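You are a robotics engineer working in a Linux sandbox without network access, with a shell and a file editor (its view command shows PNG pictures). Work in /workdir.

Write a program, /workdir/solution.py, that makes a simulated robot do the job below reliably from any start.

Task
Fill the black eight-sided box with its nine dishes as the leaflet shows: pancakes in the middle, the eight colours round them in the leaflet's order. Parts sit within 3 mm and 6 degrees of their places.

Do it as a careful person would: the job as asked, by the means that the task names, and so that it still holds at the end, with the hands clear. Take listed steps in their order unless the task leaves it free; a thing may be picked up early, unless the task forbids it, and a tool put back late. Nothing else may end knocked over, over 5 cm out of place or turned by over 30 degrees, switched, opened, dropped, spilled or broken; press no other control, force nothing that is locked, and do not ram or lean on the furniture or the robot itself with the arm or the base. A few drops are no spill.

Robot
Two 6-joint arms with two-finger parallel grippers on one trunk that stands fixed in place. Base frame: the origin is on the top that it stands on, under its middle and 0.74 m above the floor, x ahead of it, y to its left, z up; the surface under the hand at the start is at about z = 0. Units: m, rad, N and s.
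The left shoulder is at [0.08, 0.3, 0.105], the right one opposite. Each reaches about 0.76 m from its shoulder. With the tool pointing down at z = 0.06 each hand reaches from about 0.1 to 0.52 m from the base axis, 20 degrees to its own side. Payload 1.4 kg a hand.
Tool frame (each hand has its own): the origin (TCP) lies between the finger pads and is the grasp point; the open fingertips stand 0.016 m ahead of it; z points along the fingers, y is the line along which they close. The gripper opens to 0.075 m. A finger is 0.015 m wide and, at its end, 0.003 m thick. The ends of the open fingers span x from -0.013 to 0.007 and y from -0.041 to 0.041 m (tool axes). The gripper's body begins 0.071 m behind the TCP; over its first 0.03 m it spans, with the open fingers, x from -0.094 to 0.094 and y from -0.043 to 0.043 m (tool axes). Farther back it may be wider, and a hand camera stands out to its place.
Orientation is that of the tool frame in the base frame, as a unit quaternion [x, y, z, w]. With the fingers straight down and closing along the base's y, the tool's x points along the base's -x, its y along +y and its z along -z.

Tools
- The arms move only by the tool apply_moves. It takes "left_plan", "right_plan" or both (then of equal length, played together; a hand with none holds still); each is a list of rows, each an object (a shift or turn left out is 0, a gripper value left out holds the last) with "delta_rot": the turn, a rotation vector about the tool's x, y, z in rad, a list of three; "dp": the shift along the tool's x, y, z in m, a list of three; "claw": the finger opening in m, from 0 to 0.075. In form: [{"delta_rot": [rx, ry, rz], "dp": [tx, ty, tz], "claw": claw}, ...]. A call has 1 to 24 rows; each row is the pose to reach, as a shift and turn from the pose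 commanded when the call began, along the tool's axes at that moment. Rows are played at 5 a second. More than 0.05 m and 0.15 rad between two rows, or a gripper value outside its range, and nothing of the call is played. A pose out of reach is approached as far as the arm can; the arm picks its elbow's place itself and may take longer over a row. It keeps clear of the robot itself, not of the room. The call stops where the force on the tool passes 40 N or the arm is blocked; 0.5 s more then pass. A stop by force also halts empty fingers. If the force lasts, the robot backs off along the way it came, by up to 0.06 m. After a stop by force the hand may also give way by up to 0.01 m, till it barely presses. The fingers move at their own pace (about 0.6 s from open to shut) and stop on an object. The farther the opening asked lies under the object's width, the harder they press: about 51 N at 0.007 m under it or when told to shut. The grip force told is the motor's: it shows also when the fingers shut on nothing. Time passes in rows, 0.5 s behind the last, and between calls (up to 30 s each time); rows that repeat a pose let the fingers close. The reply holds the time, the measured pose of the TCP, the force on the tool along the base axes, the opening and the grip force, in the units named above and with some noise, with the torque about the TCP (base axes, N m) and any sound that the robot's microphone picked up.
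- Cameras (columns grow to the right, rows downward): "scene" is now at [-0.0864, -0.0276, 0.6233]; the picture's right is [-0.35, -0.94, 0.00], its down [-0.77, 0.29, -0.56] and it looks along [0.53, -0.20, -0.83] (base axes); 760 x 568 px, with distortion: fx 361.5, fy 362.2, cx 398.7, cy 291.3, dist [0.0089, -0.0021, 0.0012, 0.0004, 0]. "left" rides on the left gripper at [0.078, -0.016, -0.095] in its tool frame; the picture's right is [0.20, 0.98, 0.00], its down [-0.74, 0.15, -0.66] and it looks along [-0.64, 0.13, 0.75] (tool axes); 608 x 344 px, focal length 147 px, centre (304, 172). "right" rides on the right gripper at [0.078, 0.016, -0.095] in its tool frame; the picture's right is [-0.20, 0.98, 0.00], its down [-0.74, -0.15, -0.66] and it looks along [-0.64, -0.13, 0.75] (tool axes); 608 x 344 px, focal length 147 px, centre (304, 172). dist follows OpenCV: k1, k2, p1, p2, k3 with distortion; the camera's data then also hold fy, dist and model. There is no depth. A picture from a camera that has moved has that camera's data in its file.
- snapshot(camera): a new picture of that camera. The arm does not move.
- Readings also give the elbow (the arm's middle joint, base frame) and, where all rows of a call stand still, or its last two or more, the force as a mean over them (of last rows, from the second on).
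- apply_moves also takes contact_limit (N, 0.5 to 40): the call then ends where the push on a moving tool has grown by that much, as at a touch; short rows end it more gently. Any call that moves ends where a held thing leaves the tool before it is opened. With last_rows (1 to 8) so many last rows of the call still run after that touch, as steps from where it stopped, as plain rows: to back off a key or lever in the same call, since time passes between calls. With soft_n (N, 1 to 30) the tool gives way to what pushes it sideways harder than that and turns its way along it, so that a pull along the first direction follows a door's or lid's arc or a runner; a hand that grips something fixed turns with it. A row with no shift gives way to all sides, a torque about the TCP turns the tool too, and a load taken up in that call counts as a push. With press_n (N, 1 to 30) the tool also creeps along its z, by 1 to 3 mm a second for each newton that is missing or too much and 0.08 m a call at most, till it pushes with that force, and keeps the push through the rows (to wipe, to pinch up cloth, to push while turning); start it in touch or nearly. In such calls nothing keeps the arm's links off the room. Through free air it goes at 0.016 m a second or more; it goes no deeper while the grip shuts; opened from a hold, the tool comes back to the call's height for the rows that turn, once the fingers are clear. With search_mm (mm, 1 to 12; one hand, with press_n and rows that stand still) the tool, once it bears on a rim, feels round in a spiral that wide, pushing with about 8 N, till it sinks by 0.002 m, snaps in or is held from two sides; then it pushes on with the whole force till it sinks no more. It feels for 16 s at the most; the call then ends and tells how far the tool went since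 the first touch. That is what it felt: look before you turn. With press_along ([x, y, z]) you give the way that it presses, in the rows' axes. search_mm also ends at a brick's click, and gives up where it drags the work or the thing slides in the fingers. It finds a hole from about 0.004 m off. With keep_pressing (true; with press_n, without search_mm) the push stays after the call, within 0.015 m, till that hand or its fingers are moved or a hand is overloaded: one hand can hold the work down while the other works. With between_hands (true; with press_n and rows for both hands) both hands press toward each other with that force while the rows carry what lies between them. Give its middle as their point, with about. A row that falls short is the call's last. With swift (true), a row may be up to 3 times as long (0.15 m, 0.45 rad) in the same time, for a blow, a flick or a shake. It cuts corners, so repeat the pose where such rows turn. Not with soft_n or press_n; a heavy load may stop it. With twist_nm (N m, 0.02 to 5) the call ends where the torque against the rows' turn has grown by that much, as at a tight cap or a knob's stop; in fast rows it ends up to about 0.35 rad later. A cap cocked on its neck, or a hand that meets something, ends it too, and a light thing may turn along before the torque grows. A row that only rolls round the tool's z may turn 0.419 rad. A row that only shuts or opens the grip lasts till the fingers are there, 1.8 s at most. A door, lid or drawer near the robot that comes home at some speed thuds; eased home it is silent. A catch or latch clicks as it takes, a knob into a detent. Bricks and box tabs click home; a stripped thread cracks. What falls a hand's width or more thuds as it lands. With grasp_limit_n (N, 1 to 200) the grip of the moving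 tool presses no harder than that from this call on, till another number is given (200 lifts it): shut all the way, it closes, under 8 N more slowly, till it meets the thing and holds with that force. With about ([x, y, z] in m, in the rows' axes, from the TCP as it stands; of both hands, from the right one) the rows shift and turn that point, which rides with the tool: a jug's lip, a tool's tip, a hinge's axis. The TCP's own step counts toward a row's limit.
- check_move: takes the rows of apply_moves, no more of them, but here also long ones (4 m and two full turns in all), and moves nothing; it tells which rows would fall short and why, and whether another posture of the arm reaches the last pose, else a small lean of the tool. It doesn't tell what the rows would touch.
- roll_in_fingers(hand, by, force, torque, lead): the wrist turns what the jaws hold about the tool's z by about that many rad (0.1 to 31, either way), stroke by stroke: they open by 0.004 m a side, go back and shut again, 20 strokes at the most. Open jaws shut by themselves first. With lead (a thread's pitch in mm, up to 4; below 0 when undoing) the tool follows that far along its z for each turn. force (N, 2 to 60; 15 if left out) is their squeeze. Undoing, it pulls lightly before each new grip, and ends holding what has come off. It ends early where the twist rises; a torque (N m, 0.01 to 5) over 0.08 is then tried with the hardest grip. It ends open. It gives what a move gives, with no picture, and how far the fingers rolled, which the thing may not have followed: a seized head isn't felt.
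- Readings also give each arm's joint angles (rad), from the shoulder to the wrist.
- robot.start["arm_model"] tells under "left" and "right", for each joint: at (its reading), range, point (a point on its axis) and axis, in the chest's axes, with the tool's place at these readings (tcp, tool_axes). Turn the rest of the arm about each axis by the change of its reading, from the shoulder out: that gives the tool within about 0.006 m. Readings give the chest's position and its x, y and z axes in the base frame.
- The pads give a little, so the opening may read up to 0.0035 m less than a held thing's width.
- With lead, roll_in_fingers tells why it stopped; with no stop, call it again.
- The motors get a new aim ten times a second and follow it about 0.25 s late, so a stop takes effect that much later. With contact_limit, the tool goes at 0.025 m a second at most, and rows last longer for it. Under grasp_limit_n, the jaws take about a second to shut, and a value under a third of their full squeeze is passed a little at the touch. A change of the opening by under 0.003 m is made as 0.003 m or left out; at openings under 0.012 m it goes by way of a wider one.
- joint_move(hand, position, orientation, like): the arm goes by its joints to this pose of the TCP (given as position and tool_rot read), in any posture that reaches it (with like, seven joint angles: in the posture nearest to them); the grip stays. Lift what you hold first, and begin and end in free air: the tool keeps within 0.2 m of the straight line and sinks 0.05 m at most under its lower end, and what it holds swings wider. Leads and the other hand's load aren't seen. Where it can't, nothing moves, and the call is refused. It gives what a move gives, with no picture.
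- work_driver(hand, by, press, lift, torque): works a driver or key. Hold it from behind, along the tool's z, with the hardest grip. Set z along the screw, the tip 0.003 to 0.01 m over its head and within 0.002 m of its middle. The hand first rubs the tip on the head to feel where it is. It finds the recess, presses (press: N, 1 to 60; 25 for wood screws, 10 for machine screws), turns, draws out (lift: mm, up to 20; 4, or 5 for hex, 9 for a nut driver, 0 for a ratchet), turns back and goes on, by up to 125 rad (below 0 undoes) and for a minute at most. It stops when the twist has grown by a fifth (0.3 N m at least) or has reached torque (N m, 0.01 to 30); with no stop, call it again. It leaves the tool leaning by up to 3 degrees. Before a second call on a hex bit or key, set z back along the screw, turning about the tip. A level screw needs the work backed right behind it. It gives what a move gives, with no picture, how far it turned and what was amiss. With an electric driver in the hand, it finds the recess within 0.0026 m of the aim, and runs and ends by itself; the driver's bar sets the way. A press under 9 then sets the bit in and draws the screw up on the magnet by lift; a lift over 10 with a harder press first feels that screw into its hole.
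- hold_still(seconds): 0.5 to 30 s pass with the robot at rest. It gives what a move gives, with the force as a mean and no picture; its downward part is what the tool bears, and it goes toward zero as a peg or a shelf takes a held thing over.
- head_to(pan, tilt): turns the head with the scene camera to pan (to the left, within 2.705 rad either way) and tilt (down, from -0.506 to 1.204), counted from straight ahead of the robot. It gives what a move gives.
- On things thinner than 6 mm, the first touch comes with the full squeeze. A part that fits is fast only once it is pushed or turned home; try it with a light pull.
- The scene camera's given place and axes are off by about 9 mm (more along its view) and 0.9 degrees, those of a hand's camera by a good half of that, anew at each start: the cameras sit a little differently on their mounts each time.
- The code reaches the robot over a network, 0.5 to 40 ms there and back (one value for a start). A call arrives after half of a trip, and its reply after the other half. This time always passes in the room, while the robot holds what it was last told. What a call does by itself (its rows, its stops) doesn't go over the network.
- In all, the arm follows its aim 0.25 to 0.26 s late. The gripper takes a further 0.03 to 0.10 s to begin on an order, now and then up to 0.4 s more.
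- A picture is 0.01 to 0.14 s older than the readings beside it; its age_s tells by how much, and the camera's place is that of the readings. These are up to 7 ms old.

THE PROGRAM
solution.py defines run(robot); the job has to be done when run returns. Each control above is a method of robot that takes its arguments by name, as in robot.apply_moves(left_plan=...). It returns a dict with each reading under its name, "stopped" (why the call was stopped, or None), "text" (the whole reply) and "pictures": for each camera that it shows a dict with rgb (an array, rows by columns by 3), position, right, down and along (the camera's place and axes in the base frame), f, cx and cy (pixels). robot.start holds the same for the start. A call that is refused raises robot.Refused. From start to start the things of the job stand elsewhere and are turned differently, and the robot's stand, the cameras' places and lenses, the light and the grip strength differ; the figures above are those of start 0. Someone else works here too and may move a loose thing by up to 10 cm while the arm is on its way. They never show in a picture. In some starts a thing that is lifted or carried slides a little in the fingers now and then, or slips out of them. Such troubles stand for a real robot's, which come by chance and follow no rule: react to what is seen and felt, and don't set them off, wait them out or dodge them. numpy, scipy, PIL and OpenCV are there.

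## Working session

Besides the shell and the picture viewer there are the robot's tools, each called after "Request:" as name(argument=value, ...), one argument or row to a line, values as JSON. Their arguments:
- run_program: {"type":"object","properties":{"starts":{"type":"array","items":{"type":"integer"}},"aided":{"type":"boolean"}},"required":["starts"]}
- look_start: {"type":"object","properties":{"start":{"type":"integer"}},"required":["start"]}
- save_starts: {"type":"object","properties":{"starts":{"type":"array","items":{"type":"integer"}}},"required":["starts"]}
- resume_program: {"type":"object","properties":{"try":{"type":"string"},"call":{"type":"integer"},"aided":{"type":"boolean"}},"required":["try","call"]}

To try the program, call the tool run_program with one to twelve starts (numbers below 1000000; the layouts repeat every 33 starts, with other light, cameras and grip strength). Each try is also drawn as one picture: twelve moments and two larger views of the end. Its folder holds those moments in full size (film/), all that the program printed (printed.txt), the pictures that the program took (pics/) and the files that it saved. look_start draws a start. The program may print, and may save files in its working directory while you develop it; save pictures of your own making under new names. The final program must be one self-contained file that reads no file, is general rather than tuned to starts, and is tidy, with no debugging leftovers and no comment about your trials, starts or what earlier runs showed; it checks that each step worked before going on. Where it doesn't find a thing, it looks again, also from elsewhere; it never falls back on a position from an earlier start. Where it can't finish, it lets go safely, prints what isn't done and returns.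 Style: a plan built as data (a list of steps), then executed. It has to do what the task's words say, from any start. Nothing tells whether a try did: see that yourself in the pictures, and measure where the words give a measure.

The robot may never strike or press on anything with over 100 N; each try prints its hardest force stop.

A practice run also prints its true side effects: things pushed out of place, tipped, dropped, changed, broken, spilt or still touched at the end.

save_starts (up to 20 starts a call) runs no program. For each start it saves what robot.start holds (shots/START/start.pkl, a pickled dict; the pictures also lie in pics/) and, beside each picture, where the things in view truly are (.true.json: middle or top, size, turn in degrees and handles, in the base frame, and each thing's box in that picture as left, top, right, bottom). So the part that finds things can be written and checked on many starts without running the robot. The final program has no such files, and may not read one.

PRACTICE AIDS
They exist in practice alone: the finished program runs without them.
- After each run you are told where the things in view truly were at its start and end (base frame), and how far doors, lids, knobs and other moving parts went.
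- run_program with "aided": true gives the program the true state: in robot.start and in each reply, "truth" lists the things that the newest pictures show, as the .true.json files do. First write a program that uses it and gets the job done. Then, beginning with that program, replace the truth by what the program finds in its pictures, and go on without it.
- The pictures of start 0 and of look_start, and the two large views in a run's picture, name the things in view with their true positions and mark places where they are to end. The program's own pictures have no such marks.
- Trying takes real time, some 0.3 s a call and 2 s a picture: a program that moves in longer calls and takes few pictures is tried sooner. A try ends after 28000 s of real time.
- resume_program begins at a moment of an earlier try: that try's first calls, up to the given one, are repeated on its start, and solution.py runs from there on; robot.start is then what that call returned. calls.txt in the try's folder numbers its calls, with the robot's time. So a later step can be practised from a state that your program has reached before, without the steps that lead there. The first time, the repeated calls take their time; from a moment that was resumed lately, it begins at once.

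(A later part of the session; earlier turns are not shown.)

View /workdir/tmp/a.png

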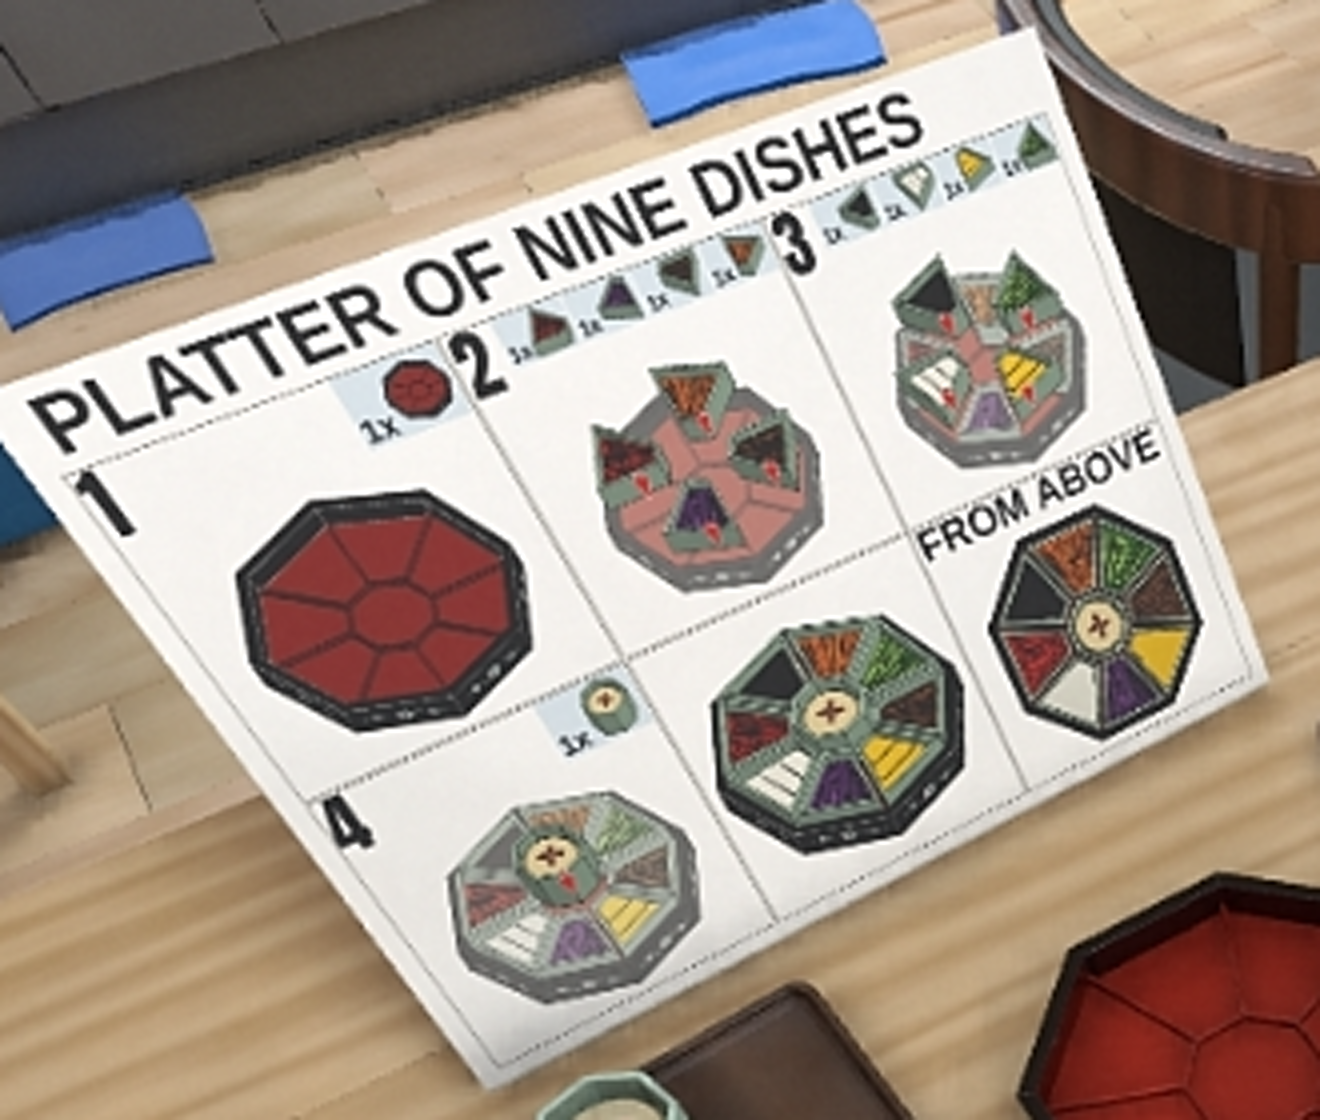

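View /workdir/tmp/b.png

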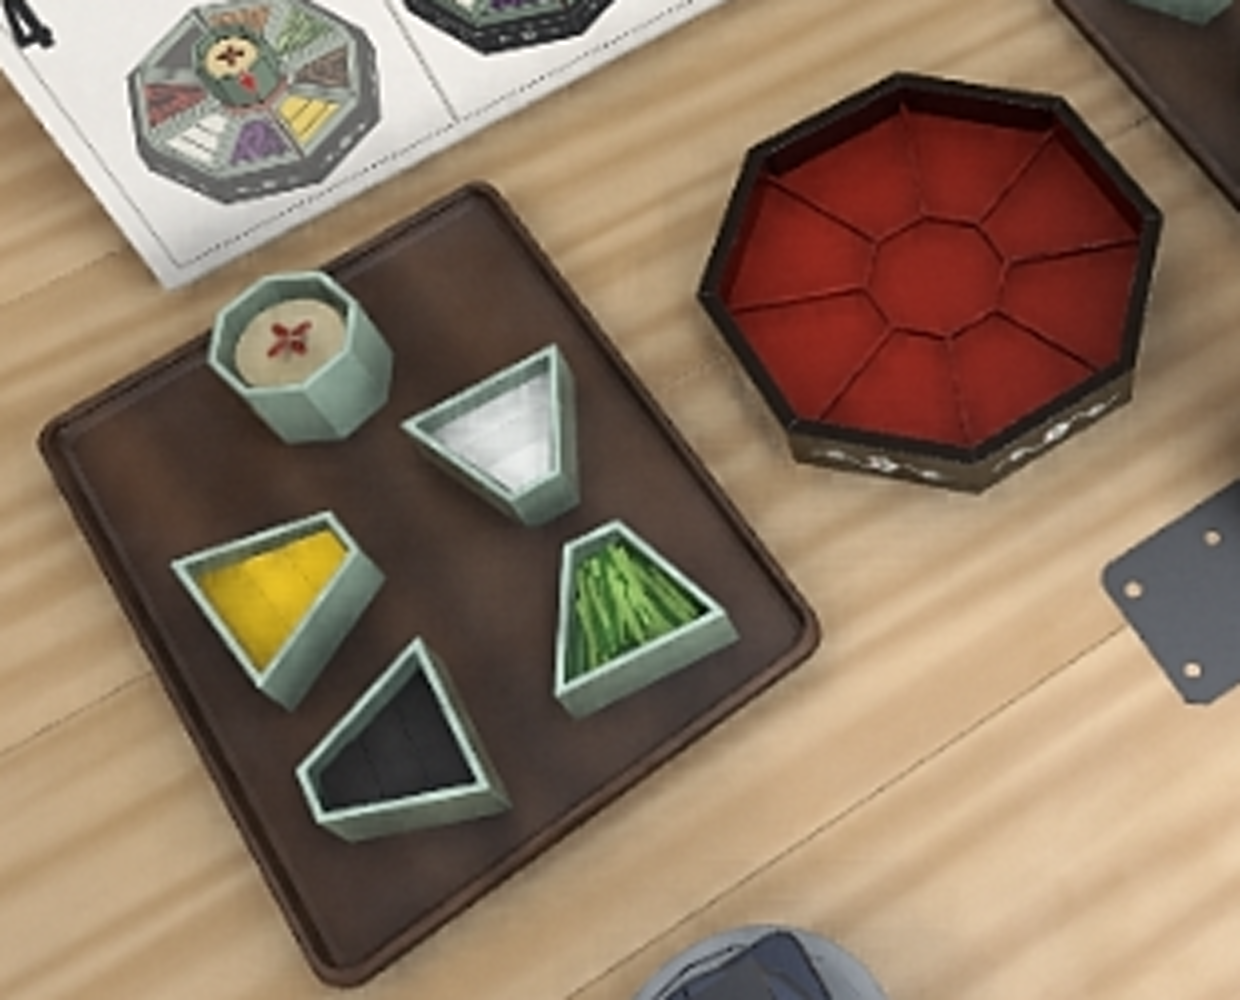

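Request:
save_starts(
  starts=[20,21,22,23,24,25,26,27,28,29,30,31,32,33,34,35],
)

```text
shots/20: start.pkl, pics/000_scene.true.json, pics/000_right.true.json, pics/000_left.true.json
shots/21: start.pkl, pics/000_scene.true.json, pics/000_right.true.json, pics/000_left.true.json
shots/22: start.pkl, pics/000_scene.true.json, pics/000_right.true.json, pics/000_left.true.json
shots/23: start.pkl, pics/000_scene.true.json, pics/000_right.true.json, pics/000_left.true.json
shots/24: start.pkl, pics/000_scene.true.json, pics/000_right.true.json, pics/000_left.true.json
shots/25: start.pkl, pics/000_scene.true.json, pics/000_right.true.json, pics/000_left.true.json
shots/26: start.pkl, pics/000_scene.true.json, pics/000_right.true.json, pics/000_left.true.json
shots/27: start.pkl, pics/000_scene.true.json, pics/000_right.true.json, pics/000_left.true.json
shots/28: start.pkl, pics/000_scene.true.json, pics/000_right.true.json, pics/000_left.true.json
shots/29: start.pkl, pics/000_scene.true.json, pics/000_right.true.json, pics/000_left.true.json
shots/30: start.pkl, pics/000_scene.true.json, pics/000_right.true.json, pics/000_left.true.json
shots/31: start.pkl, pics/000_scene.true.json, pics/000_right.true.json, pics/000_left.true.json
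shots/32: start.pkl, pics/000_scene.true.json, pics/000_right.true.json, pics/000_left.true.json
shots/33: start.pkl, pics/000_scene.true.json, pics/000_right.true.json, pics/000_left.true.json
shots/34: start.pkl, pics/000_scene.true.json, pics/000_right.true.json, pics/000_left.true.json
shots/35: start.pkl, pics/000_scene.true.json, pics/000_right.true.json, pics/000_left.true.json
```

```bash
cd /workdir && cat > solution.py <<'EOF'
import pickle, time
import numpy as np
from scipy.spatial.transform import Rotation as Rot

def down(yaw):
    return (Rot.from_euler('z', yaw) * Rot.from_quat([0, 1, 0, 0]))

def run(robot):
    log = [('start', robot.start)]
    def do(name, **kw):
        t = time.time()
        r = getattr(robot, name)(**kw)
        print(name, 'real', round(time.time() - t, 2), 'pics', list(r.get('pictures', {}) or {}), 'keys', [k for k in r] if len(log) < 4 else '')
        print('   ', r.get('right_position'), r.get('right_tool_rot'), r.get('right_force'), r.get('t'), r.get('stopped'))
        log.append((name, kw, r))
        return r
    box = [t for t in robot.start['truth'] if 'box' in t['name']][0]
    bx, by = box['centre'][:2]
    print(dir(robot))
    r = do('joint_move', hand='right', position=[bx, by, 0.14], orientation=list(down(0.4).as_quat()))
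    print(r['text'])
    r = do('snapshot', camera='right')
    print(r['text'])
    r = do('apply_moves', right_plan=[{'dp': [0, 0, 0.02]}, {'dp': [0, 0, 0.04]}, {'dp': [0, 0, 0.04]}])
    print(r['text'])
    r = do('apply_moves', right_plan=[{'dp': [0, 0, 0.015], 'claw': 0.055}, {'dp': [0, 0, 0.03]}, {'dp': [0, 0, 0.03]}])
    r = do('snapshot', camera='right')
    r = do('snapshot', camera='scene')
    for k in range(6):
        r = do('apply_moves', right_plan=[{'dp': [0.001, 0, 0]}] * 2)
    for k in range(6):
        r = do('apply_moves', right_plan=[{'dp': [0, 0.001, 0]}] * 2)
    for k in range(6):
        r = do('apply_moves', right_plan=[{'dp': [0, 0, -0.001]}] * 2)
    r = do('hold_still', seconds=2)
    print(r['text'])
    r = robot.check_move(right_plan=[{'dp': [-0.3, 0, 0]}])
    print(r)
    pickle.dump(log, open('log.pkl', 'wb'))
EOF
```

```text
(no output)
```

Request:
run_program(
  starts=[0],
  aided=true,
)

```text
start 0: the program ran to its end; ended at 23 s after 26 calls; force stops 0; side effects: none; picture: runs/004_start0/film.png
truly, at the start (base frame, m): eight-sided lacquer box middle [0.296, -0.201, 0.015], turned -9.0 degrees; carrot dish middle [0.333, -0.412, 0.022], turned 175.0 degrees; cucumber dish middle [0.173, -0.014, 0.022], turned 82.0 degrees; beef dish middle [0.193, -0.528, 0.022], turned 95.0 degrees; egg yolk dish middle [0.255, 0.085, 0.022], turned 7.0 degrees; red cabbage dish middle [0.205, -0.426, 0.022], turned -76.0 degrees; radish dish middle [0.258, -0.011, 0.022], turned -93.0 degrees; red pepper dish middle [0.328, -0.523, 0.022], turned -1.0 degrees; black mushroom dish middle [0.17, 0.082, 0.022], turned 177.0 degrees; pancake dish middle [0.344, 0.04, 0.029], turned -76.0 degrees; tray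 of four dishes middle [0.27, -0.478, 0.007], turned -86.0 degrees; patchwork cloth middle [0.275, -0.789, 0.025], its own corners [[0.284, -0.803, 0.005], [0.268, -0.901, 0.008], [0.266, -0.769, 0.062], [0.23, -0.703, 0.006]], 15% lying open; tray of five dishes middle [0.256, 0.037, 0.007], turned -88.0 degrees; flat bamboo basket middle [0.255, -0.795, 0.018], turned -90.0 degrees; platter leaflet middle [0.538, -0.199, 0.133], turned -90.0 degrees
truly, at the end (base frame, m): eight-sided lacquer box middle [0.296, -0.201, 0.015], turned -9.0 degrees; carrot dish middle [0.333, -0.412, 0.022], turned 175.0 degrees; cucumber dish middle [0.173, -0.014, 0.022], turned 82.0 degrees; beef dish middle [0.193, -0.528, 0.022], turned 95.0 degrees; egg yolk dish middle [0.255, 0.085, 0.022], turned 7.0 degrees; red cabbage dish middle [0.205, -0.426, 0.022], turned -76.0 degrees; radish dish middle [0.258, -0.011, 0.022], turned -93.0 degrees; red pepper dish middle [0.328, -0.523, 0.022], turned -1.0 degrees; black mushroom dish middle [0.17, 0.082, 0.022], turned 177.0 degrees; pancake dish middle [0.344, 0.04, 0.029], turned -76.0 degrees; platter leaflet middle [0.538, -0.199, 0.133], turned -90.0 degrees; tray of five dishes middle [0.256, 0.037, 0.007], turned -88.0 degrees; tray of four dishes middle [0.27, -0.478, 0.007], turned -86.0 degrees
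 0.0, 1.0]]
head pan, tilt: [-0.36, 0.97]
{'stopped': None, 'text': 'right hand would fall short: row 1 (row 1: joint 4 at its end (1 is at the shoulder); short by 0.116 m and 0.0 rad; no clear posture reaches the last pose from here; it does with the tool turned by [0.209, -0.489, 0.0] rad about the base axes)', 'right hand would fall short': 'row 1 (row 1: joint 4 at its end (1 is at the shoulder); short by 0.116 m and 0.0 rad; no clear posture reaches the last pose from here; it does with the tool turned by [0.209, -0.489, 0.0] rad about the base axes)', 'truth': [{'name': 'eight-sided lacquer box', 'centre': [0.296, -0.201, 0.015], 'size': [0.19, 0.19, 0.029], 'yaw': -9.0, 'tilt': 0, 'foot_top_z': [0.0, 0.029]}, {'name': 'carrot dish', 'centre': [0.333, -0.412, 0.022], 'size': [0.068, 0.055, 0.033], 'yaw': 175.0, 'tilt': 0, 'foot_top_z': [0.005, 0.038]}, {'name': 'cucumber dish', 'centre': [0.173, -0.014, 0.022], 'size': [0.068, 0.055, 0.033], 'yaw': 82.0, 'tilt': 0, 'foot_top_z': [0.005, 0.038]}, {'name': 'beef dish', 'centre': [0.193, -0.528, 0.022], 'size': [0.068, 0.055, 0.033], 'yaw': 95.0, 'tilt': 0, 'foot_top_z': [0.005, 0.038]}, {'name': 'egg yolk dish', 'centre': [0.255, 0.085, 0.022], 'size': [0.068, 0.055, 0.033], 'yaw': 7.0, 'tilt': 0, 'foot_top_z': [0.005, 0.038]}, {'name': 'red cabbage dish', 'centre': [0.205, -0.426, 0.022], 'size': [0.068, 0.055, 0.033], 'yaw': -76.0, 'tilt': 0, 'foot_top_z': [0.005, 0.038]}, {'name': 'radish dish', 'centre': [0.258, -0.011, 0.022], 'size': [0.068, 0.055, 0.033], 'yaw': -93.0, 'tilt': 0, 'foot_top_z': [0.005, 0.038]}, {'name': 'red pepper dish', 'centre': [0.328, -0.523, 0.022], 'size': [0.068, 0.055, 0.033], 'yaw': -1.0, 'tilt': 0, 'foot_top_z': [0.005, 0.038]}, {'name': 'black mushroom dish', 'centre': [0.17, 0.082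, 0.022], 'size': [0.068, 0.055, 0.033], 'yaw': 177.0, 'tilt': 0, 'foot_top_z': [0.005, 0.038]}, {'name': 'pancake dish', 'centre': [0.344, 0.04, 0.029], 'size': [0.055, 0.055, 0.047], 'yaw': -76.0, 'tilt': 0, 'foot_top_z': [0.005, 0.052]}, {'name': 'platter leaflet', 'centre': [0.538, -0.199, 0.133], 'size': [0.42, 0.193, 0.265], 'yaw': -90.0, 'tilt': 0, 'foot_top_z': [0.0, 0.265]}, {'name': 'tray of five dishes', 'centre': [0.256, 0.037, 0.007], 'size': [0.21, 0.28, 0.013], 'yaw': -88.0, 'tilt': 0, 'foot_top_z': [0.0, 0.013]}, {'name': 'tray of four dishes', 'centre': [0.27, -0.478, 0.007], 'size': [0.21, 0.28, 0.013], 'yaw': -86.0, 'tilt': 0, 'foot_top_z': [0.0, 0.013]}], 'pictures': {}}
```

```bash
cd /workdir && cat > tmp/leaf.py <<'EOF'
import pickle, json, numpy as np, cv2
def proj(p,P):
    R=np.array([p['right'],p['down'],p['along']]); q=(P-p['position'])@R.T
    return np.stack([q[...,0]/q[...,2]*p['f']+p['cx'],q[...,1]/q[...,2]*p.get('fy',p['f'])+p['cy']],-1)
tiles=[]
for i in range(36):
    s=pickle.load(open(f'shots/{i}/start.pkl','rb'))
    t=json.load(open(f'shots/{i}/pics/000_scene.true.json'))['things']
    L=[x for x in t if 'leaflet' in x['name']][0]
    c=np.array(L['centre']); a=np.radians(L['yaw']); ex=np.array([np.cos(a),np.sin(a),0]); ey=np.array([-np.sin(a),np.cos(a),0])
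    u,v=np.meshgrid(np.linspace(-0.22,0.22,330),np.linspace(1.03,-0.03,225))
    P=c*[1,1,0]+u[...,None]*ex+(-0.0965+v*0.1235)[...,None]*ey+(v*0.265)[...,None]*np.array([0,0,1])
    uv=proj(s['pictures']['scene'],P).astype(np.float32)
    tiles.append(cv2.remap(s['pictures']['scene']['rgb'],uv[...,0],uv[...,1],cv2.INTER_CUBIC))
    if i>=20: print(i,'; '.join(f"{x['name'][:5]} {x['centre'][0]:.3f},{x['centre'][1]:.3f},{x.get('yaw')}" for x in t if 'dish' in x['name'][-4:] or 'box' in x['name'] or 'leaf' in x['name']))
cv2.imwrite('tmp/a.png',np.vstack([np.hstack(tiles[r*6:r*6+6]) for r in range(6)])[...,::-1])
EOF
python3 tmp/leaf.py
```

```text
Traceback (most recent call last):
  File "/workdir/tmp/leaf.py", line 9, in <module>
    L=[x for x in t if 'leaflet' in x['name']][0]
      ~~~~~~~~~~~~~~~~~~~~~~~~~~~~~~~~~~~~~~~~^^^
IndexError: list index out of range
```

View /workdir/tmp/a.png

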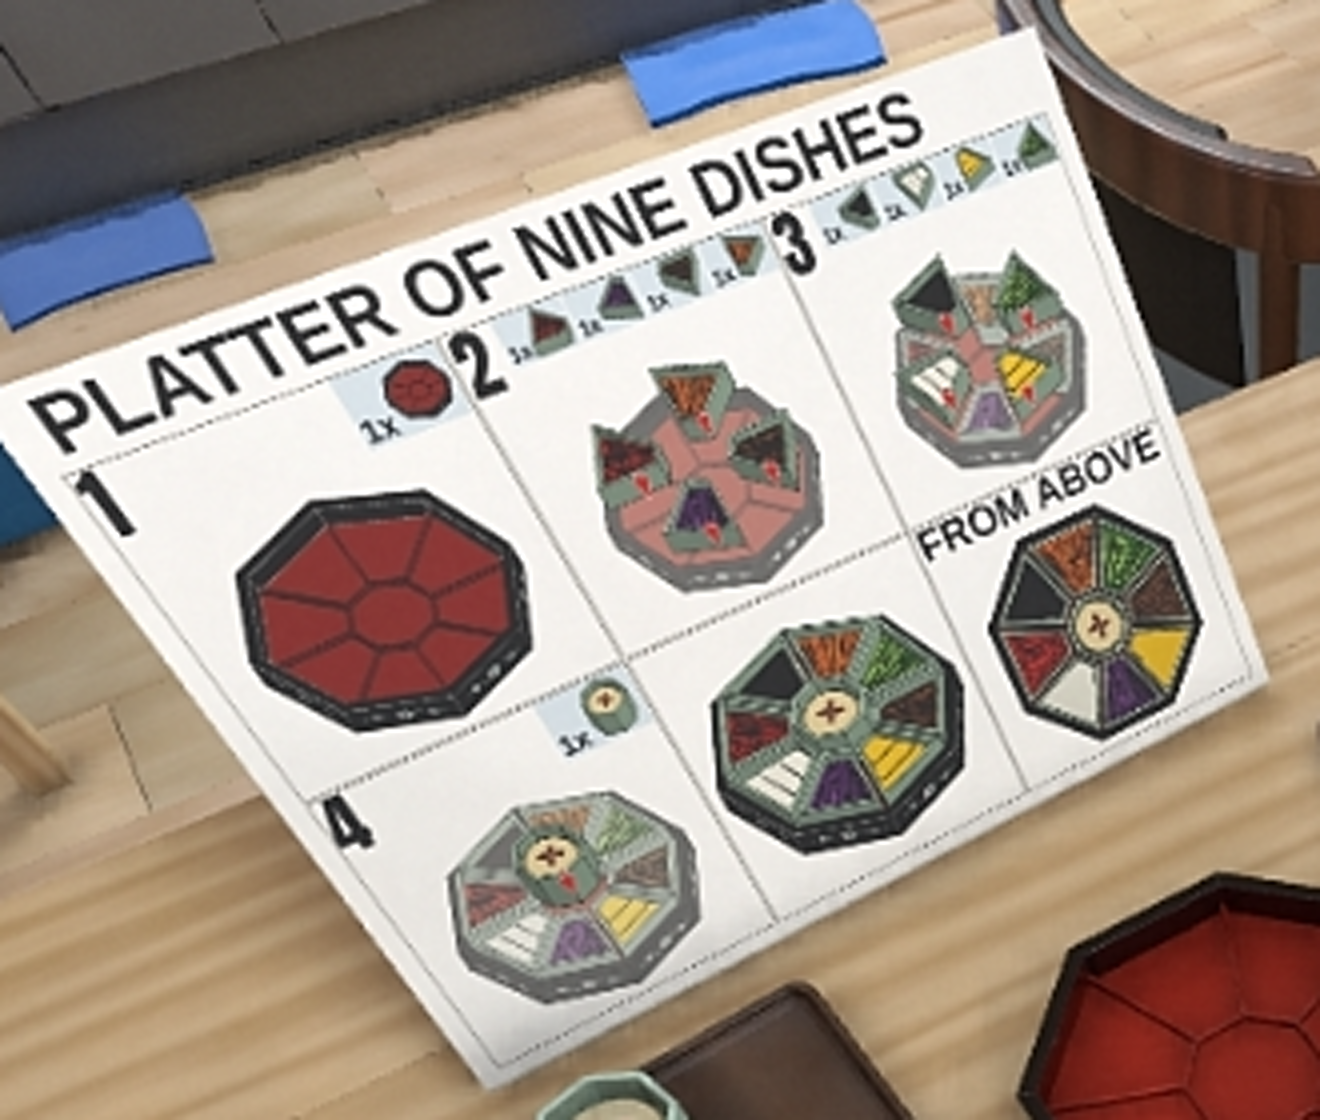

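```bash
cd /workdir && sed -i "s/    L=\[x for x in t if 'leaflet' in x\['name'\]\]\[0\]/    L=([x for x in t if 'leaflet' in x['name']] or [{'centre':[0.58,-0.2,0.13],'yaw':-90}])[0]/" tmp/leaf.py && python3 tmp/leaf.py; ls -R runs/004_start0 | head -60; cut -c1-600 runs/004_start0/printed.txt | grep -v "^left\|^chest\|^head" | head -120
```

```text
20 eight 0.295,-0.170,-90.0; carro 0.377,-0.358,-84.0; cucum 0.217,0.030,-156.0; beef  0.224,-0.463,0.0; egg y 0.314,0.114,6.0; red c 0.267,-0.334,-170.0; radis 0.314,0.018,-94.0; red p 0.316,-0.465,-167.0; black 0.229,0.113,176.0; panca 0.408,0.028,-44.0; platt 0.584,-0.151,-88.0
21 eight 0.344,-0.128,86.0; carro 0.399,-0.320,53.0; cucum 0.235,0.069,84.0; beef  0.205,-0.344,-156.0; egg y 0.313,0.170,9.0; red c 0.309,-0.304,-101.0; radis 0.319,0.075,-91.0; red p 0.389,-0.417,12.0; black 0.404,0.154,-163.0; panca 0.404,0.065,89.0; platt 0.593,-0.155,-89.0
22 eight 0.294,-0.170,-88.0; carro 0.379,-0.379,-82.0; cucum 0.203,0.032,-169.0; beef  0.307,-0.468,-74.0; egg y 0.321,0.114,0.0; red c 0.231,-0.346,120.0; radis 0.312,0.018,-100.0; red p 0.419,-0.475,39.0; black 0.236,0.122,170.0; panca 0.396,-0.007,-135.0; platt 0.601,-0.150,-91.0
23 eight 0.290,-0.228,-91.0; carro 0.378,-0.438,-83.0; cucum 0.223,0.008,74.0; beef  0.263,-0.528,-173.0; egg y 0.318,0.094,-1.0; red c 0.238,-0.434,124.0; radis 0.333,-0.007,-116.0; red p 0.373,-0.534,-8.0; black 0.233,0.104,169.0; panca 0.407,0.092,-172.0; platt 0.604,-0.230,-90.0
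24 eight 0.245,-0.220,-90.0; carro 0.298,-0.414,-160.0; cucum 0.169,-0.037,79.0; beef  0.215,-0.520,-170.0; egg y 0.255,0.057,4.0; red c 0.173,-0.408,-110.0; radis 0.253,-0.038,-96.0; red p 0.325,-0.520,-5.0; black 0.170,0.059,174.0; panca 0.344,-0.046,35.0; platt 0.552,-0.251,-90.0
25 eight 0.290,-0.160,-93.0; carro 0.391,-0.322,117.0; cucum 0.214,0.012,-82.0; beef  0.246,-0.470,-141.0; egg y 0.411,0.027,-133.0; red c 0.239,-0.373,-175.0; radis 0.311,0.031,139.0; red p 0.399,-0.458,36.0; black 0.230,0.118,177.0; panca 0.422,0.126,-90.0; platt 0.602,-0.254,-90.0
26 eight 0.295,-0.220,-90.0; carro 0.390,-0.400,-95.0; cucum 0.234,-0.041,87.0; beef  0.265,-0.508,-170.0; egg y 0.307,0.065,12.0; red c 0.248,-0.401,168.0; radis 0.318,-0.030,-88.0; red p 0.375,-0.508,-5.0; black 0.222,0.055,-178.0; panca 0.400,0.028,-71.0; platt 0.587,-0.248,-88.0
27 eight 0.295,-0.170,-90.0; carro 0.422,-0.343,117.0; cucum 0.240,0.010,81.0; beef  0.272,-0.463,-169.0; egg y 0.323,0.108,6.0; red c 0.267,-0.344,-139.0; radis 0.325,0.013,-94.0; red p 0.424,-0.451,14.0; black 0.238,0.107,176.0; panca 0.416,0.086,-38.0; platt 0.604,-0.155,-89.0
28 eight 0.320,-0.179,-8.0; carro 0.321,-0.371,150.0; cucum 0.243,0.018,80.0; beef  0.262,-0.473,-169.0; egg y 0.327,0.114,5.0; red c 0.218,-0.380,-79.0; radis 0.327,0.018,-95.0; red p 0.413,-0.467,-170.0; black 0.242,0.114,175.0; panca 0.415,0.066,-78.0; platt 0.606,-0.227,-91.0
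29 eight 0.291,-0.211,-86.0; carro 0.372,-0.405,-77.0; cucum 0.234,-0.028,84.0; beef  0.237,-0.514,102.0; egg y 0.366,0.084,-179.0; red c 0.238,-0.388,141.0; radis 0.318,-0.023,-91.0; red p 0.404,-0.512,-67.0; black 0.228,0.068,179.0; panca 0.409,-0.040,85.0; platt 0.593,-0.231,-89.0
30 eight 0.295,-0.170,-90.0; carro 0.375,-0.388,-83.0; cucum 0.417,0.124,-3.0; beef  0.260,-0.477,-173.0; egg y 0.318,0.113,-1.0; red c 0.266,-0.381,92.0; radis 0.308,0.017,-101.0; red p 0.354,-0.498,-82.0; black 0.233,0.122,169.0; panca 0.395,0.043,14.0; platt 0.596,-0.213,-91.0
31 eight 0.296,-0.232,-92.0; carro 0.372,-0.434,-79.0; cucum 0.219,-0.030,79.0; beef  0.229,-0.537,-23.0; egg y 0.306,0.064,4.0; red c 0.263,-0.435,96.0; radis 0.303,-0.032,-96.0; red p 0.421,-0.536,7.0; black 0.221,0.067,174.0; panca 0.395,0.050,-66.0
32 eight 0.354,-0.180,84.0; carro 0.387,-0.374,124.0; cucum 0.231,0.015,82.0; beef  0.241,-0.487,-85.0; egg y 0.312,0.114,7.0; red c 0.256,-0.383,98.0; radis 0.316,0.018,-93.0; red p 0.370,-0.474,-2.0; black 0.227,0.111,177.0; panca 0.402,0.070,-76.0; platt 0.591,-0.142,-89.0
33 eight 0.296,-0.201,-9.0; carro 0.333,-0.412,175.0; cucum 0.173,-0.014,82.0; beef  0.193,-0.528,95.0; egg y 0.255,0.085,7.0; red c 0.205,-0.426,-76.0; radis 0.258,-0.011,-93.0; red p 0.328,-0.523,-1.0; black 0.170,0.082,177.0; panca 0.344,0.040,-76.0; platt 0.538,-0.199,-90.0
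34 eight 0.295,-0.170,-90.0; carro 0.410,-0.383,-108.0; cucum 0.231,0.009,80.0; beef  0.204,-0.478,-47.0; egg y 0.315,0.106,5.0; red c 0.292,-0.360,-17.0; radis 0.315,0.010,-95.0; red p 0.367,-0.479,-10.0; black 0.230,0.106,175.0; panca 0.412,0.002,-150.0; platt 0.582,-0.169,-91.0
35 eight 0.295,-0.170,-90.0; carro 0.390,-0.363,10.0; cucum 0.213,0.033,-106.0; beef  0.231,-0.478,39.0; egg y 0.317,0.110,1.0; red c 0.258,-0.357,126.0; radis 0.309,0.015,-99.0; red p 0.402,-0.484,75.0; black 0.232,0.117,171.0; panca 0.422,0.087,87.0; platt 0.587,-0.234,-93.0
runs/004_start0:
calls.txt
film
film.png
log.pkl
pics
printed.txt
solution.py

runs/004_start0/film:
00_0s.png
01_0s.png
02_4s.png
03_4s.png
04_10s.png
05_10s.png
06_15s.png
07_15s.png
08_21s.png
09_21s.png
10_23s.png
11_23s.png

runs/004_start0/pics:
000_left.json
000_left.png
000_right.json
000_right.png
000_scene.json
000_scene.png
002_right.json
002_right.png
005_right.json
005_right.png
006_scene.json
006_scene.png
['Refused', '__class__', '__delattr__', '__dict__', '__dir__', '__doc__', '__eq__', '__firstlineno__', '__format__', '__ge__', '__getattr__', '__getattribute__', '__getstate__', '__gt__', '__hash__', '__init__', '__init_subclass__', '__le__', '__lt__', '__module__', '__ne__', '__new__', '__reduce__', '__reduce_ex__', '__repr__', '__setattr__', '__sizeof__', '__static_attributes__', '__str__', '__subclasshook__', '__weakref__', '_answer', '_n', 'start']
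joint_move real 0.63 pics [] keys ['stopped', 'text', 't', 'left_position', 'left_tool_rot', 'left_force', 'left_torque', 'left_width', 'left_gripper_force', 'left_joint angles', 'left_elbow', 'right_position', 'right_tool_rot', 'right_force', 'right_torque', 'right_width', 'right_gripper_force', 'right_joint angles', 'right_elbow', 'chest position', 'chest axes', 'head pan, tilt', 'truth', 'pictures']
    [0.2967, -0.2002, 0.1388] [-0.201, 0.98, 0.004, 0.004] [-2.4, -0.8, -1.3] 1.5 None
t: 1.5
right_position: [0.2967, -0.2002, 0.1388]
right_tool_rot: [-0.201, 0.98, 0.004, 0.004]
right_force: [-2.4, -0.8, -1.3]
right_torque: [0.04, -0.05, 0.01]
right_width: 0.0749
right_gripper_force: 0.0
right_joint angles: [0.396, 0.101, 0.0, 1.663, 1.368, 1.564, -0.01]
right_elbow: [0.103, -0.2819, 0.3679]
snapshot real 0.67 pics ['right'] keys ['stopped', 'text', 'taken', 'truth', 'pictures']
    None None None None None
taken
apply_moves real 0.46 pics [] keys ['stopped', 'text', 't', 'left_position', 'left_tool_rot', 'left_force', 'left_torque', 'left_width', 'left_gripper_force', 'left_joint angles', 'left_elbow', 'right_position', 'right_tool_rot', 'right_force', 'right_torque', 'right_width', 'right_gripper_force', 'right_joint angles', 'right_elbow', "right joints allow a turn about the tool's z of", 'chest position', 'chest axes', 'head pan, tilt', 'truth', 'pictures']
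    [0.2959, -0.1998, 0.1031] [-0.201, 0.98, 0.005, 0.004] [1.0, -0.1, 1.2] 2.7 None
t: 2.7
right_position: [0.2959, -0.1998, 0.1031]
right_tool_rot: [-0.201, 0.98, 0.005, 0.004]
right_force: [1.0, -0.1, 1.2]
right_torque: [0.03, 0.06, 0.0]
right_width: 0.0749
right_gripper_force: 0.0
right_joint angles: [0.398, 0.101, 0.0, 1.803, 1.225, 1.564, -0.007]
right_elbow: [0.103, -0.2819, 0.3679]
right joints allow a turn about the tool's z of: [2.094, -2.094]
apply_moves real 0.41 pics [] keys 
    [0.2963, -0.1993, 0.0739] [-0.199, 0.98, 0.006, 0.006] [0.6, 0.1, 1.4] 3.8 None
snapshot real 0.45 pics ['right'] keys 
    None None None None None
snapshot real 0.71 pics ['scene'] keys 
    None None None None None
apply_moves real 0.29 pics [] keys 
    [0.2963, -0.1993, 0.0739] [-0.198, 0.98, 0.006, 0.005] [-0.1, 0.2, 1.0] 4.9 None
apply_moves real 0.29 pics [] keys 
    [0.2939, -0.2006, 0.0714] [-0.198, 0.98, 0.005, 0.002] [-1.2, 0.1, 0.2] 5.8 None
apply_moves real 0.32 pics [] keys 
    [0.294, -0.2008, 0.0714] [-0.198, 0.98, 0.005, 0.002] [0.7, -0.3, 0.9] 6.7 None
apply_moves real 0.31 pics [] keys 
    [0.2927, -0.2013, 0.0702] [-0.198, 0.98, 0.004, -0.001] [1.6, 0.3, 1.5] 7.7 None
apply_moves real 0.33 pics [] keys 
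    [0.2916, -0.2018, 0.0697] [-0.199, 0.98, 0.004, -0.003] [2.5, 0.4, 1.3] 8.6 None
apply_moves real 0.36 pics [] keys 
    [0.2915, -0.2018, 0.0696] [-0.199, 0.98, 0.004, -0.003] [2.2, 1.5, 0.2] 9.6 None
apply_moves real 0.73 pics [] keys 
    [0.2898, -0.2018, 0.069] [-0.199, 0.98, 0.004, -0.004] [3.2, 0.6, 0.1] 10.5 None
apply_moves real 0.32 pics [] keys 
    [0.2896, -0.2013, 0.069] [-0.199, 0.98, 0.004, -0.004] [2.2, -0.1, 0.1] 11.4 None
apply_moves real 0.3 pics [] keys 
    [0.2892, -0.2003, 0.069] [-0.199, 0.98, 0.004, -0.004] [1.9, 0.7, 0.6] 12.4 None
apply_moves real 0.32 pics [] keys 
    [0.2891, -0.2, 0.069] [-0.199, 0.98, 0.004, -0.004] [2.5, -0.6, 0.3] 13.3 None
apply_moves real 0.37 pics [] keys 
    [0.2883, -0.1985, 0.0691] [-0.199, 0.98, 0.004, -0.005] [2.3, 0.2, -0.8] 14.2 None
apply_moves real 0.33 pics [] keys 
    [0.288, -0.1978, 0.069] [-0.199, 0.98, 0.004, -0.003] [3.1, 0.4, 1.0] 15.2 None
apply_moves real 0.64 pics [] keys 
    [0.2879, -0.1979, 0.069] [-0.199, 0.98, 0.004, -0.004] [1.8, 0.8, -0.1] 16.1 None
apply_moves real 0.33 pics [] keys 
    [0.2875, -0.198, 0.0693] [-0.199, 0.98, 0.003, -0.005] [1.6, -0.2, -1.3] 17.1 None
apply_moves real 0.37 pics [] keys 
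    [0.2866, -0.1985, 0.0695] [-0.199, 0.98, 0.003, -0.007] [-0.2, -0.1, -0.8] 18.0 None
apply_moves real 0.34 pics [] keys 
    [0.2865, -0.1984, 0.0697] [-0.199, 0.98, 0.003, -0.007] [0.6, -1.1, -1.5] 18.9 None
apply_moves real 0.4 pics [] keys 
    [0.2861, -0.1985, 0.0708] [-0.199, 0.98, 0.003, -0.008] [-0.2, 0.5, -0.5] 19.9 None
apply_moves real 0.35 pics [] keys 
    [0.2864, -0.1985, 0.0713] [-0.199, 0.98, 0.003, -0.008] [-0.2, -0.2, -1.1] 20.8 None
hold_still real 1.04 pics [] keys 
    [0.2865, -0.1984, 0.0714] [-0.199, 0.98, 0.003, -0.007] [0.4, -0.7, -1.2] 23.4 None
t: 23.4
right_position: [0.2865, -0.1984, 0.0714]
right_tool_rot: [-0.199, 0.98, 0.003, -0.007]
right_force: [0.4, -0.7, -1.2]
right_mean force: [0.34, -0.02, -1.58]
right_torque: [0.09, -0.02, 0.03]
right_width: 0.0551
right_gripper_force: 0.0
right_joint angles: [0.414, 0.112, 0.0, 1.925, 1.119, 1.562, 0.012]
right_elbow: [0.1051, -0.28, 0.367]
{'stopped': None, 'text': 'right hand would fall short: row 1 (row 1: joint 4 at its end (1 is at the shoulder); short by 0.116 m and 0.0 rad; no clear posture reaches the last pose from here; it does with the tool turned by [0.209, -0.489, 0.0] rad about the base axes)', 'right hand would fall short': 'row 1 (row 1: joint 4 at its end (1 is at the shoulder); short by 0.116 m and 0.0 rad; no clear posture reaches the last pose from here; it does with the tool turned by [0.209, -0.489, 0.0] rad about the base axes)', 'truth': [{'name': 'eight-sided lacquer box', 'centre': [0.296, -0.201, 0.015]
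```

View /workdir/tmp/a.png

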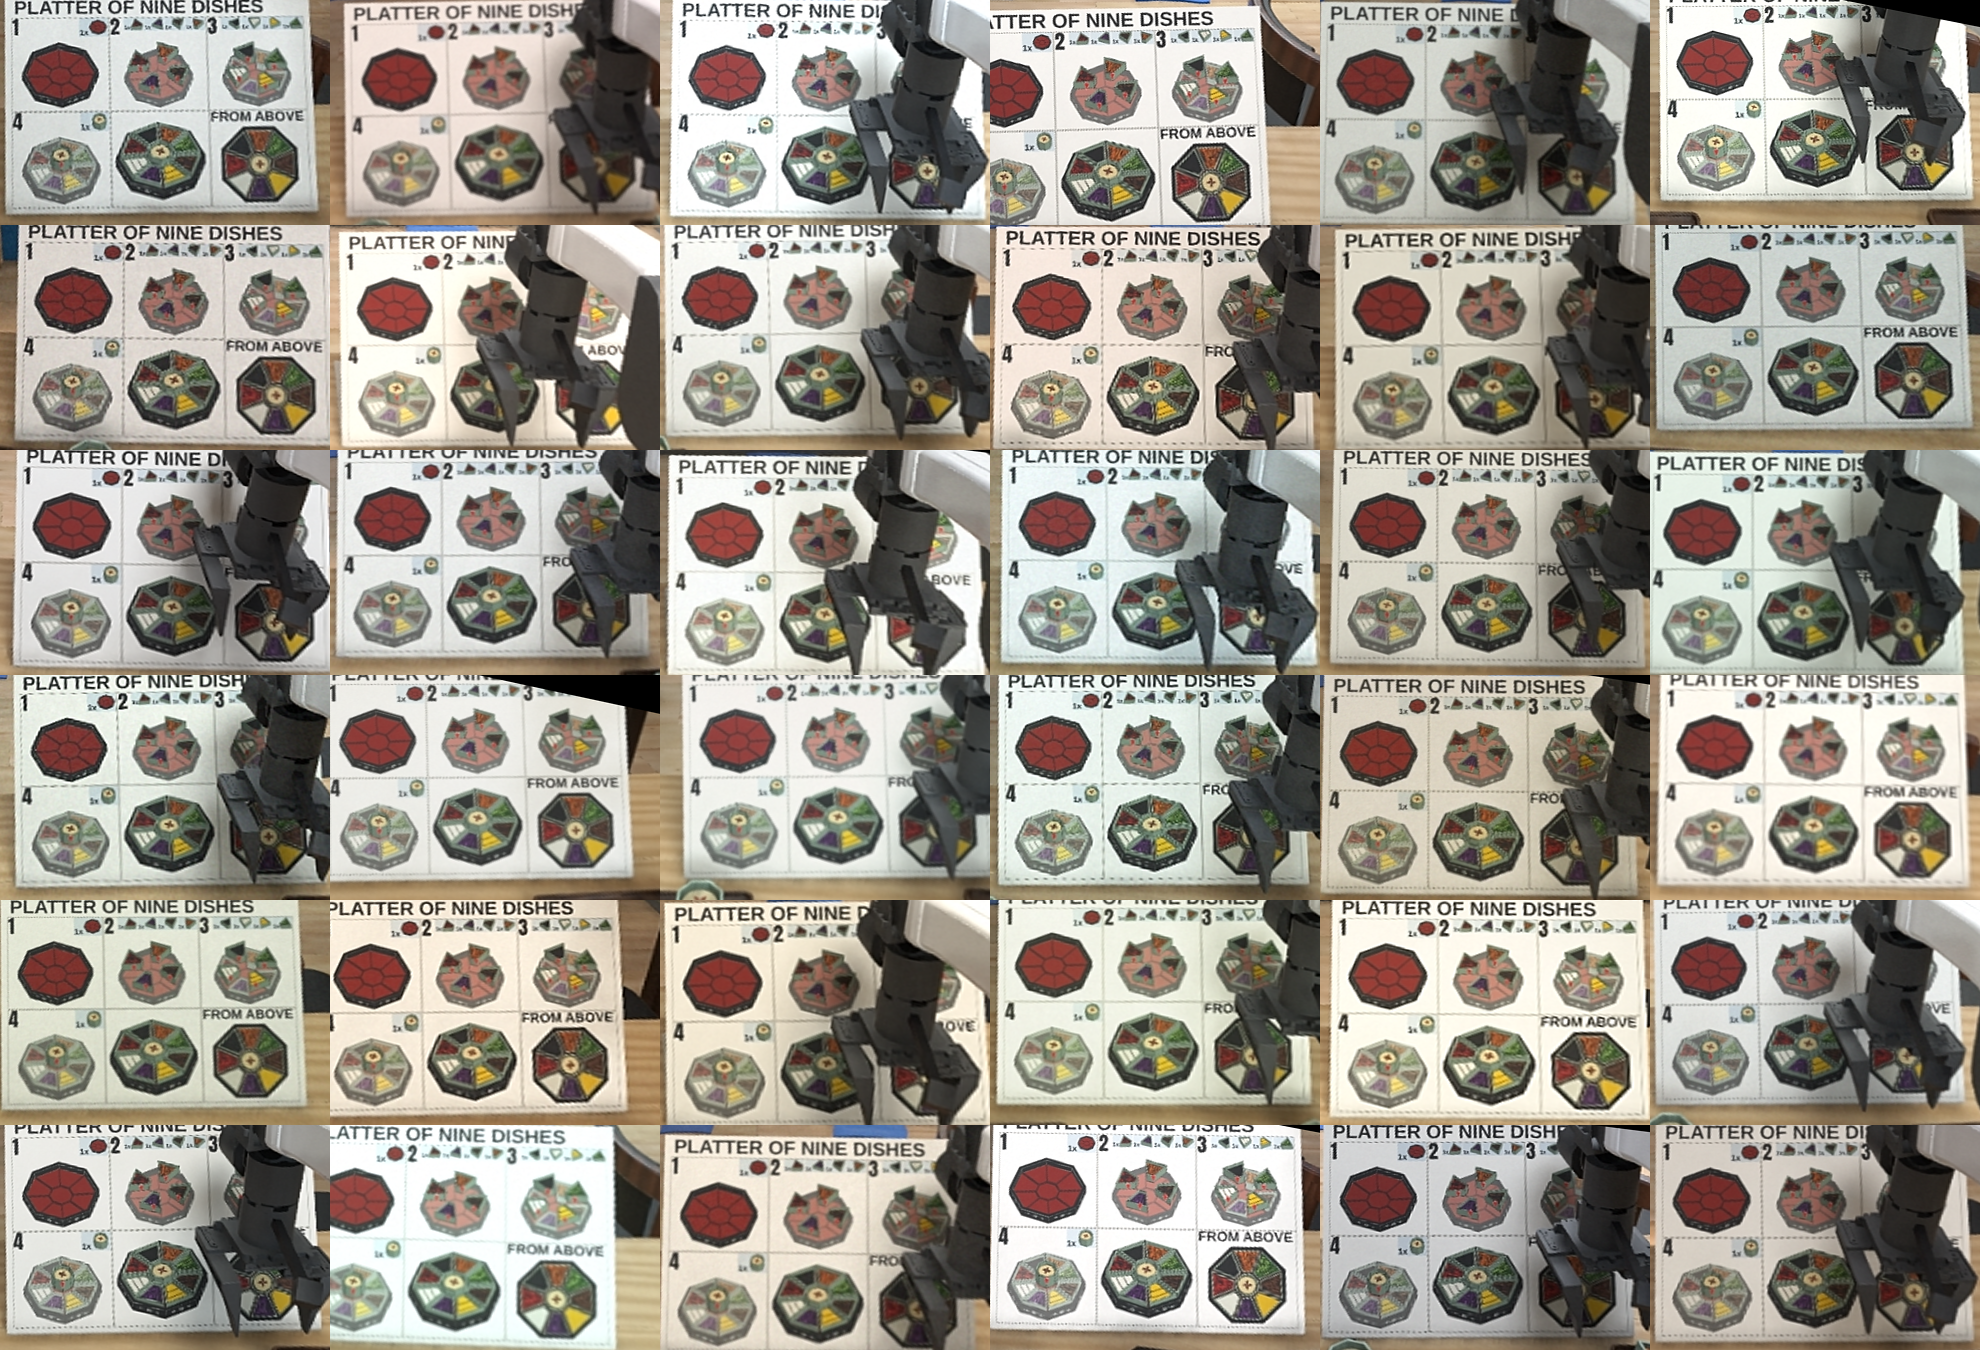

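```bash
cd /workdir && python3 -c "
import cv2,numpy as np
a=cv2.imread('runs/004_start0/pics/002_right.png');b=cv2.imread('runs/004_start0/pics/005_right.png')
cv2.imwrite('tmp/a.png',cv2.resize(np.vstack([a,b]),None,fx=2.2,fy=2.2,interpolation=cv2.INTER_CUBIC))
"; cat runs/004_start0/calls.txt | head -5
```

```text
1 1.5 s joint_move
2 1.6 s snapshot
3 2.7 s apply_moves
4 3.8 s apply_moves
5 3.9 s snapshot
```

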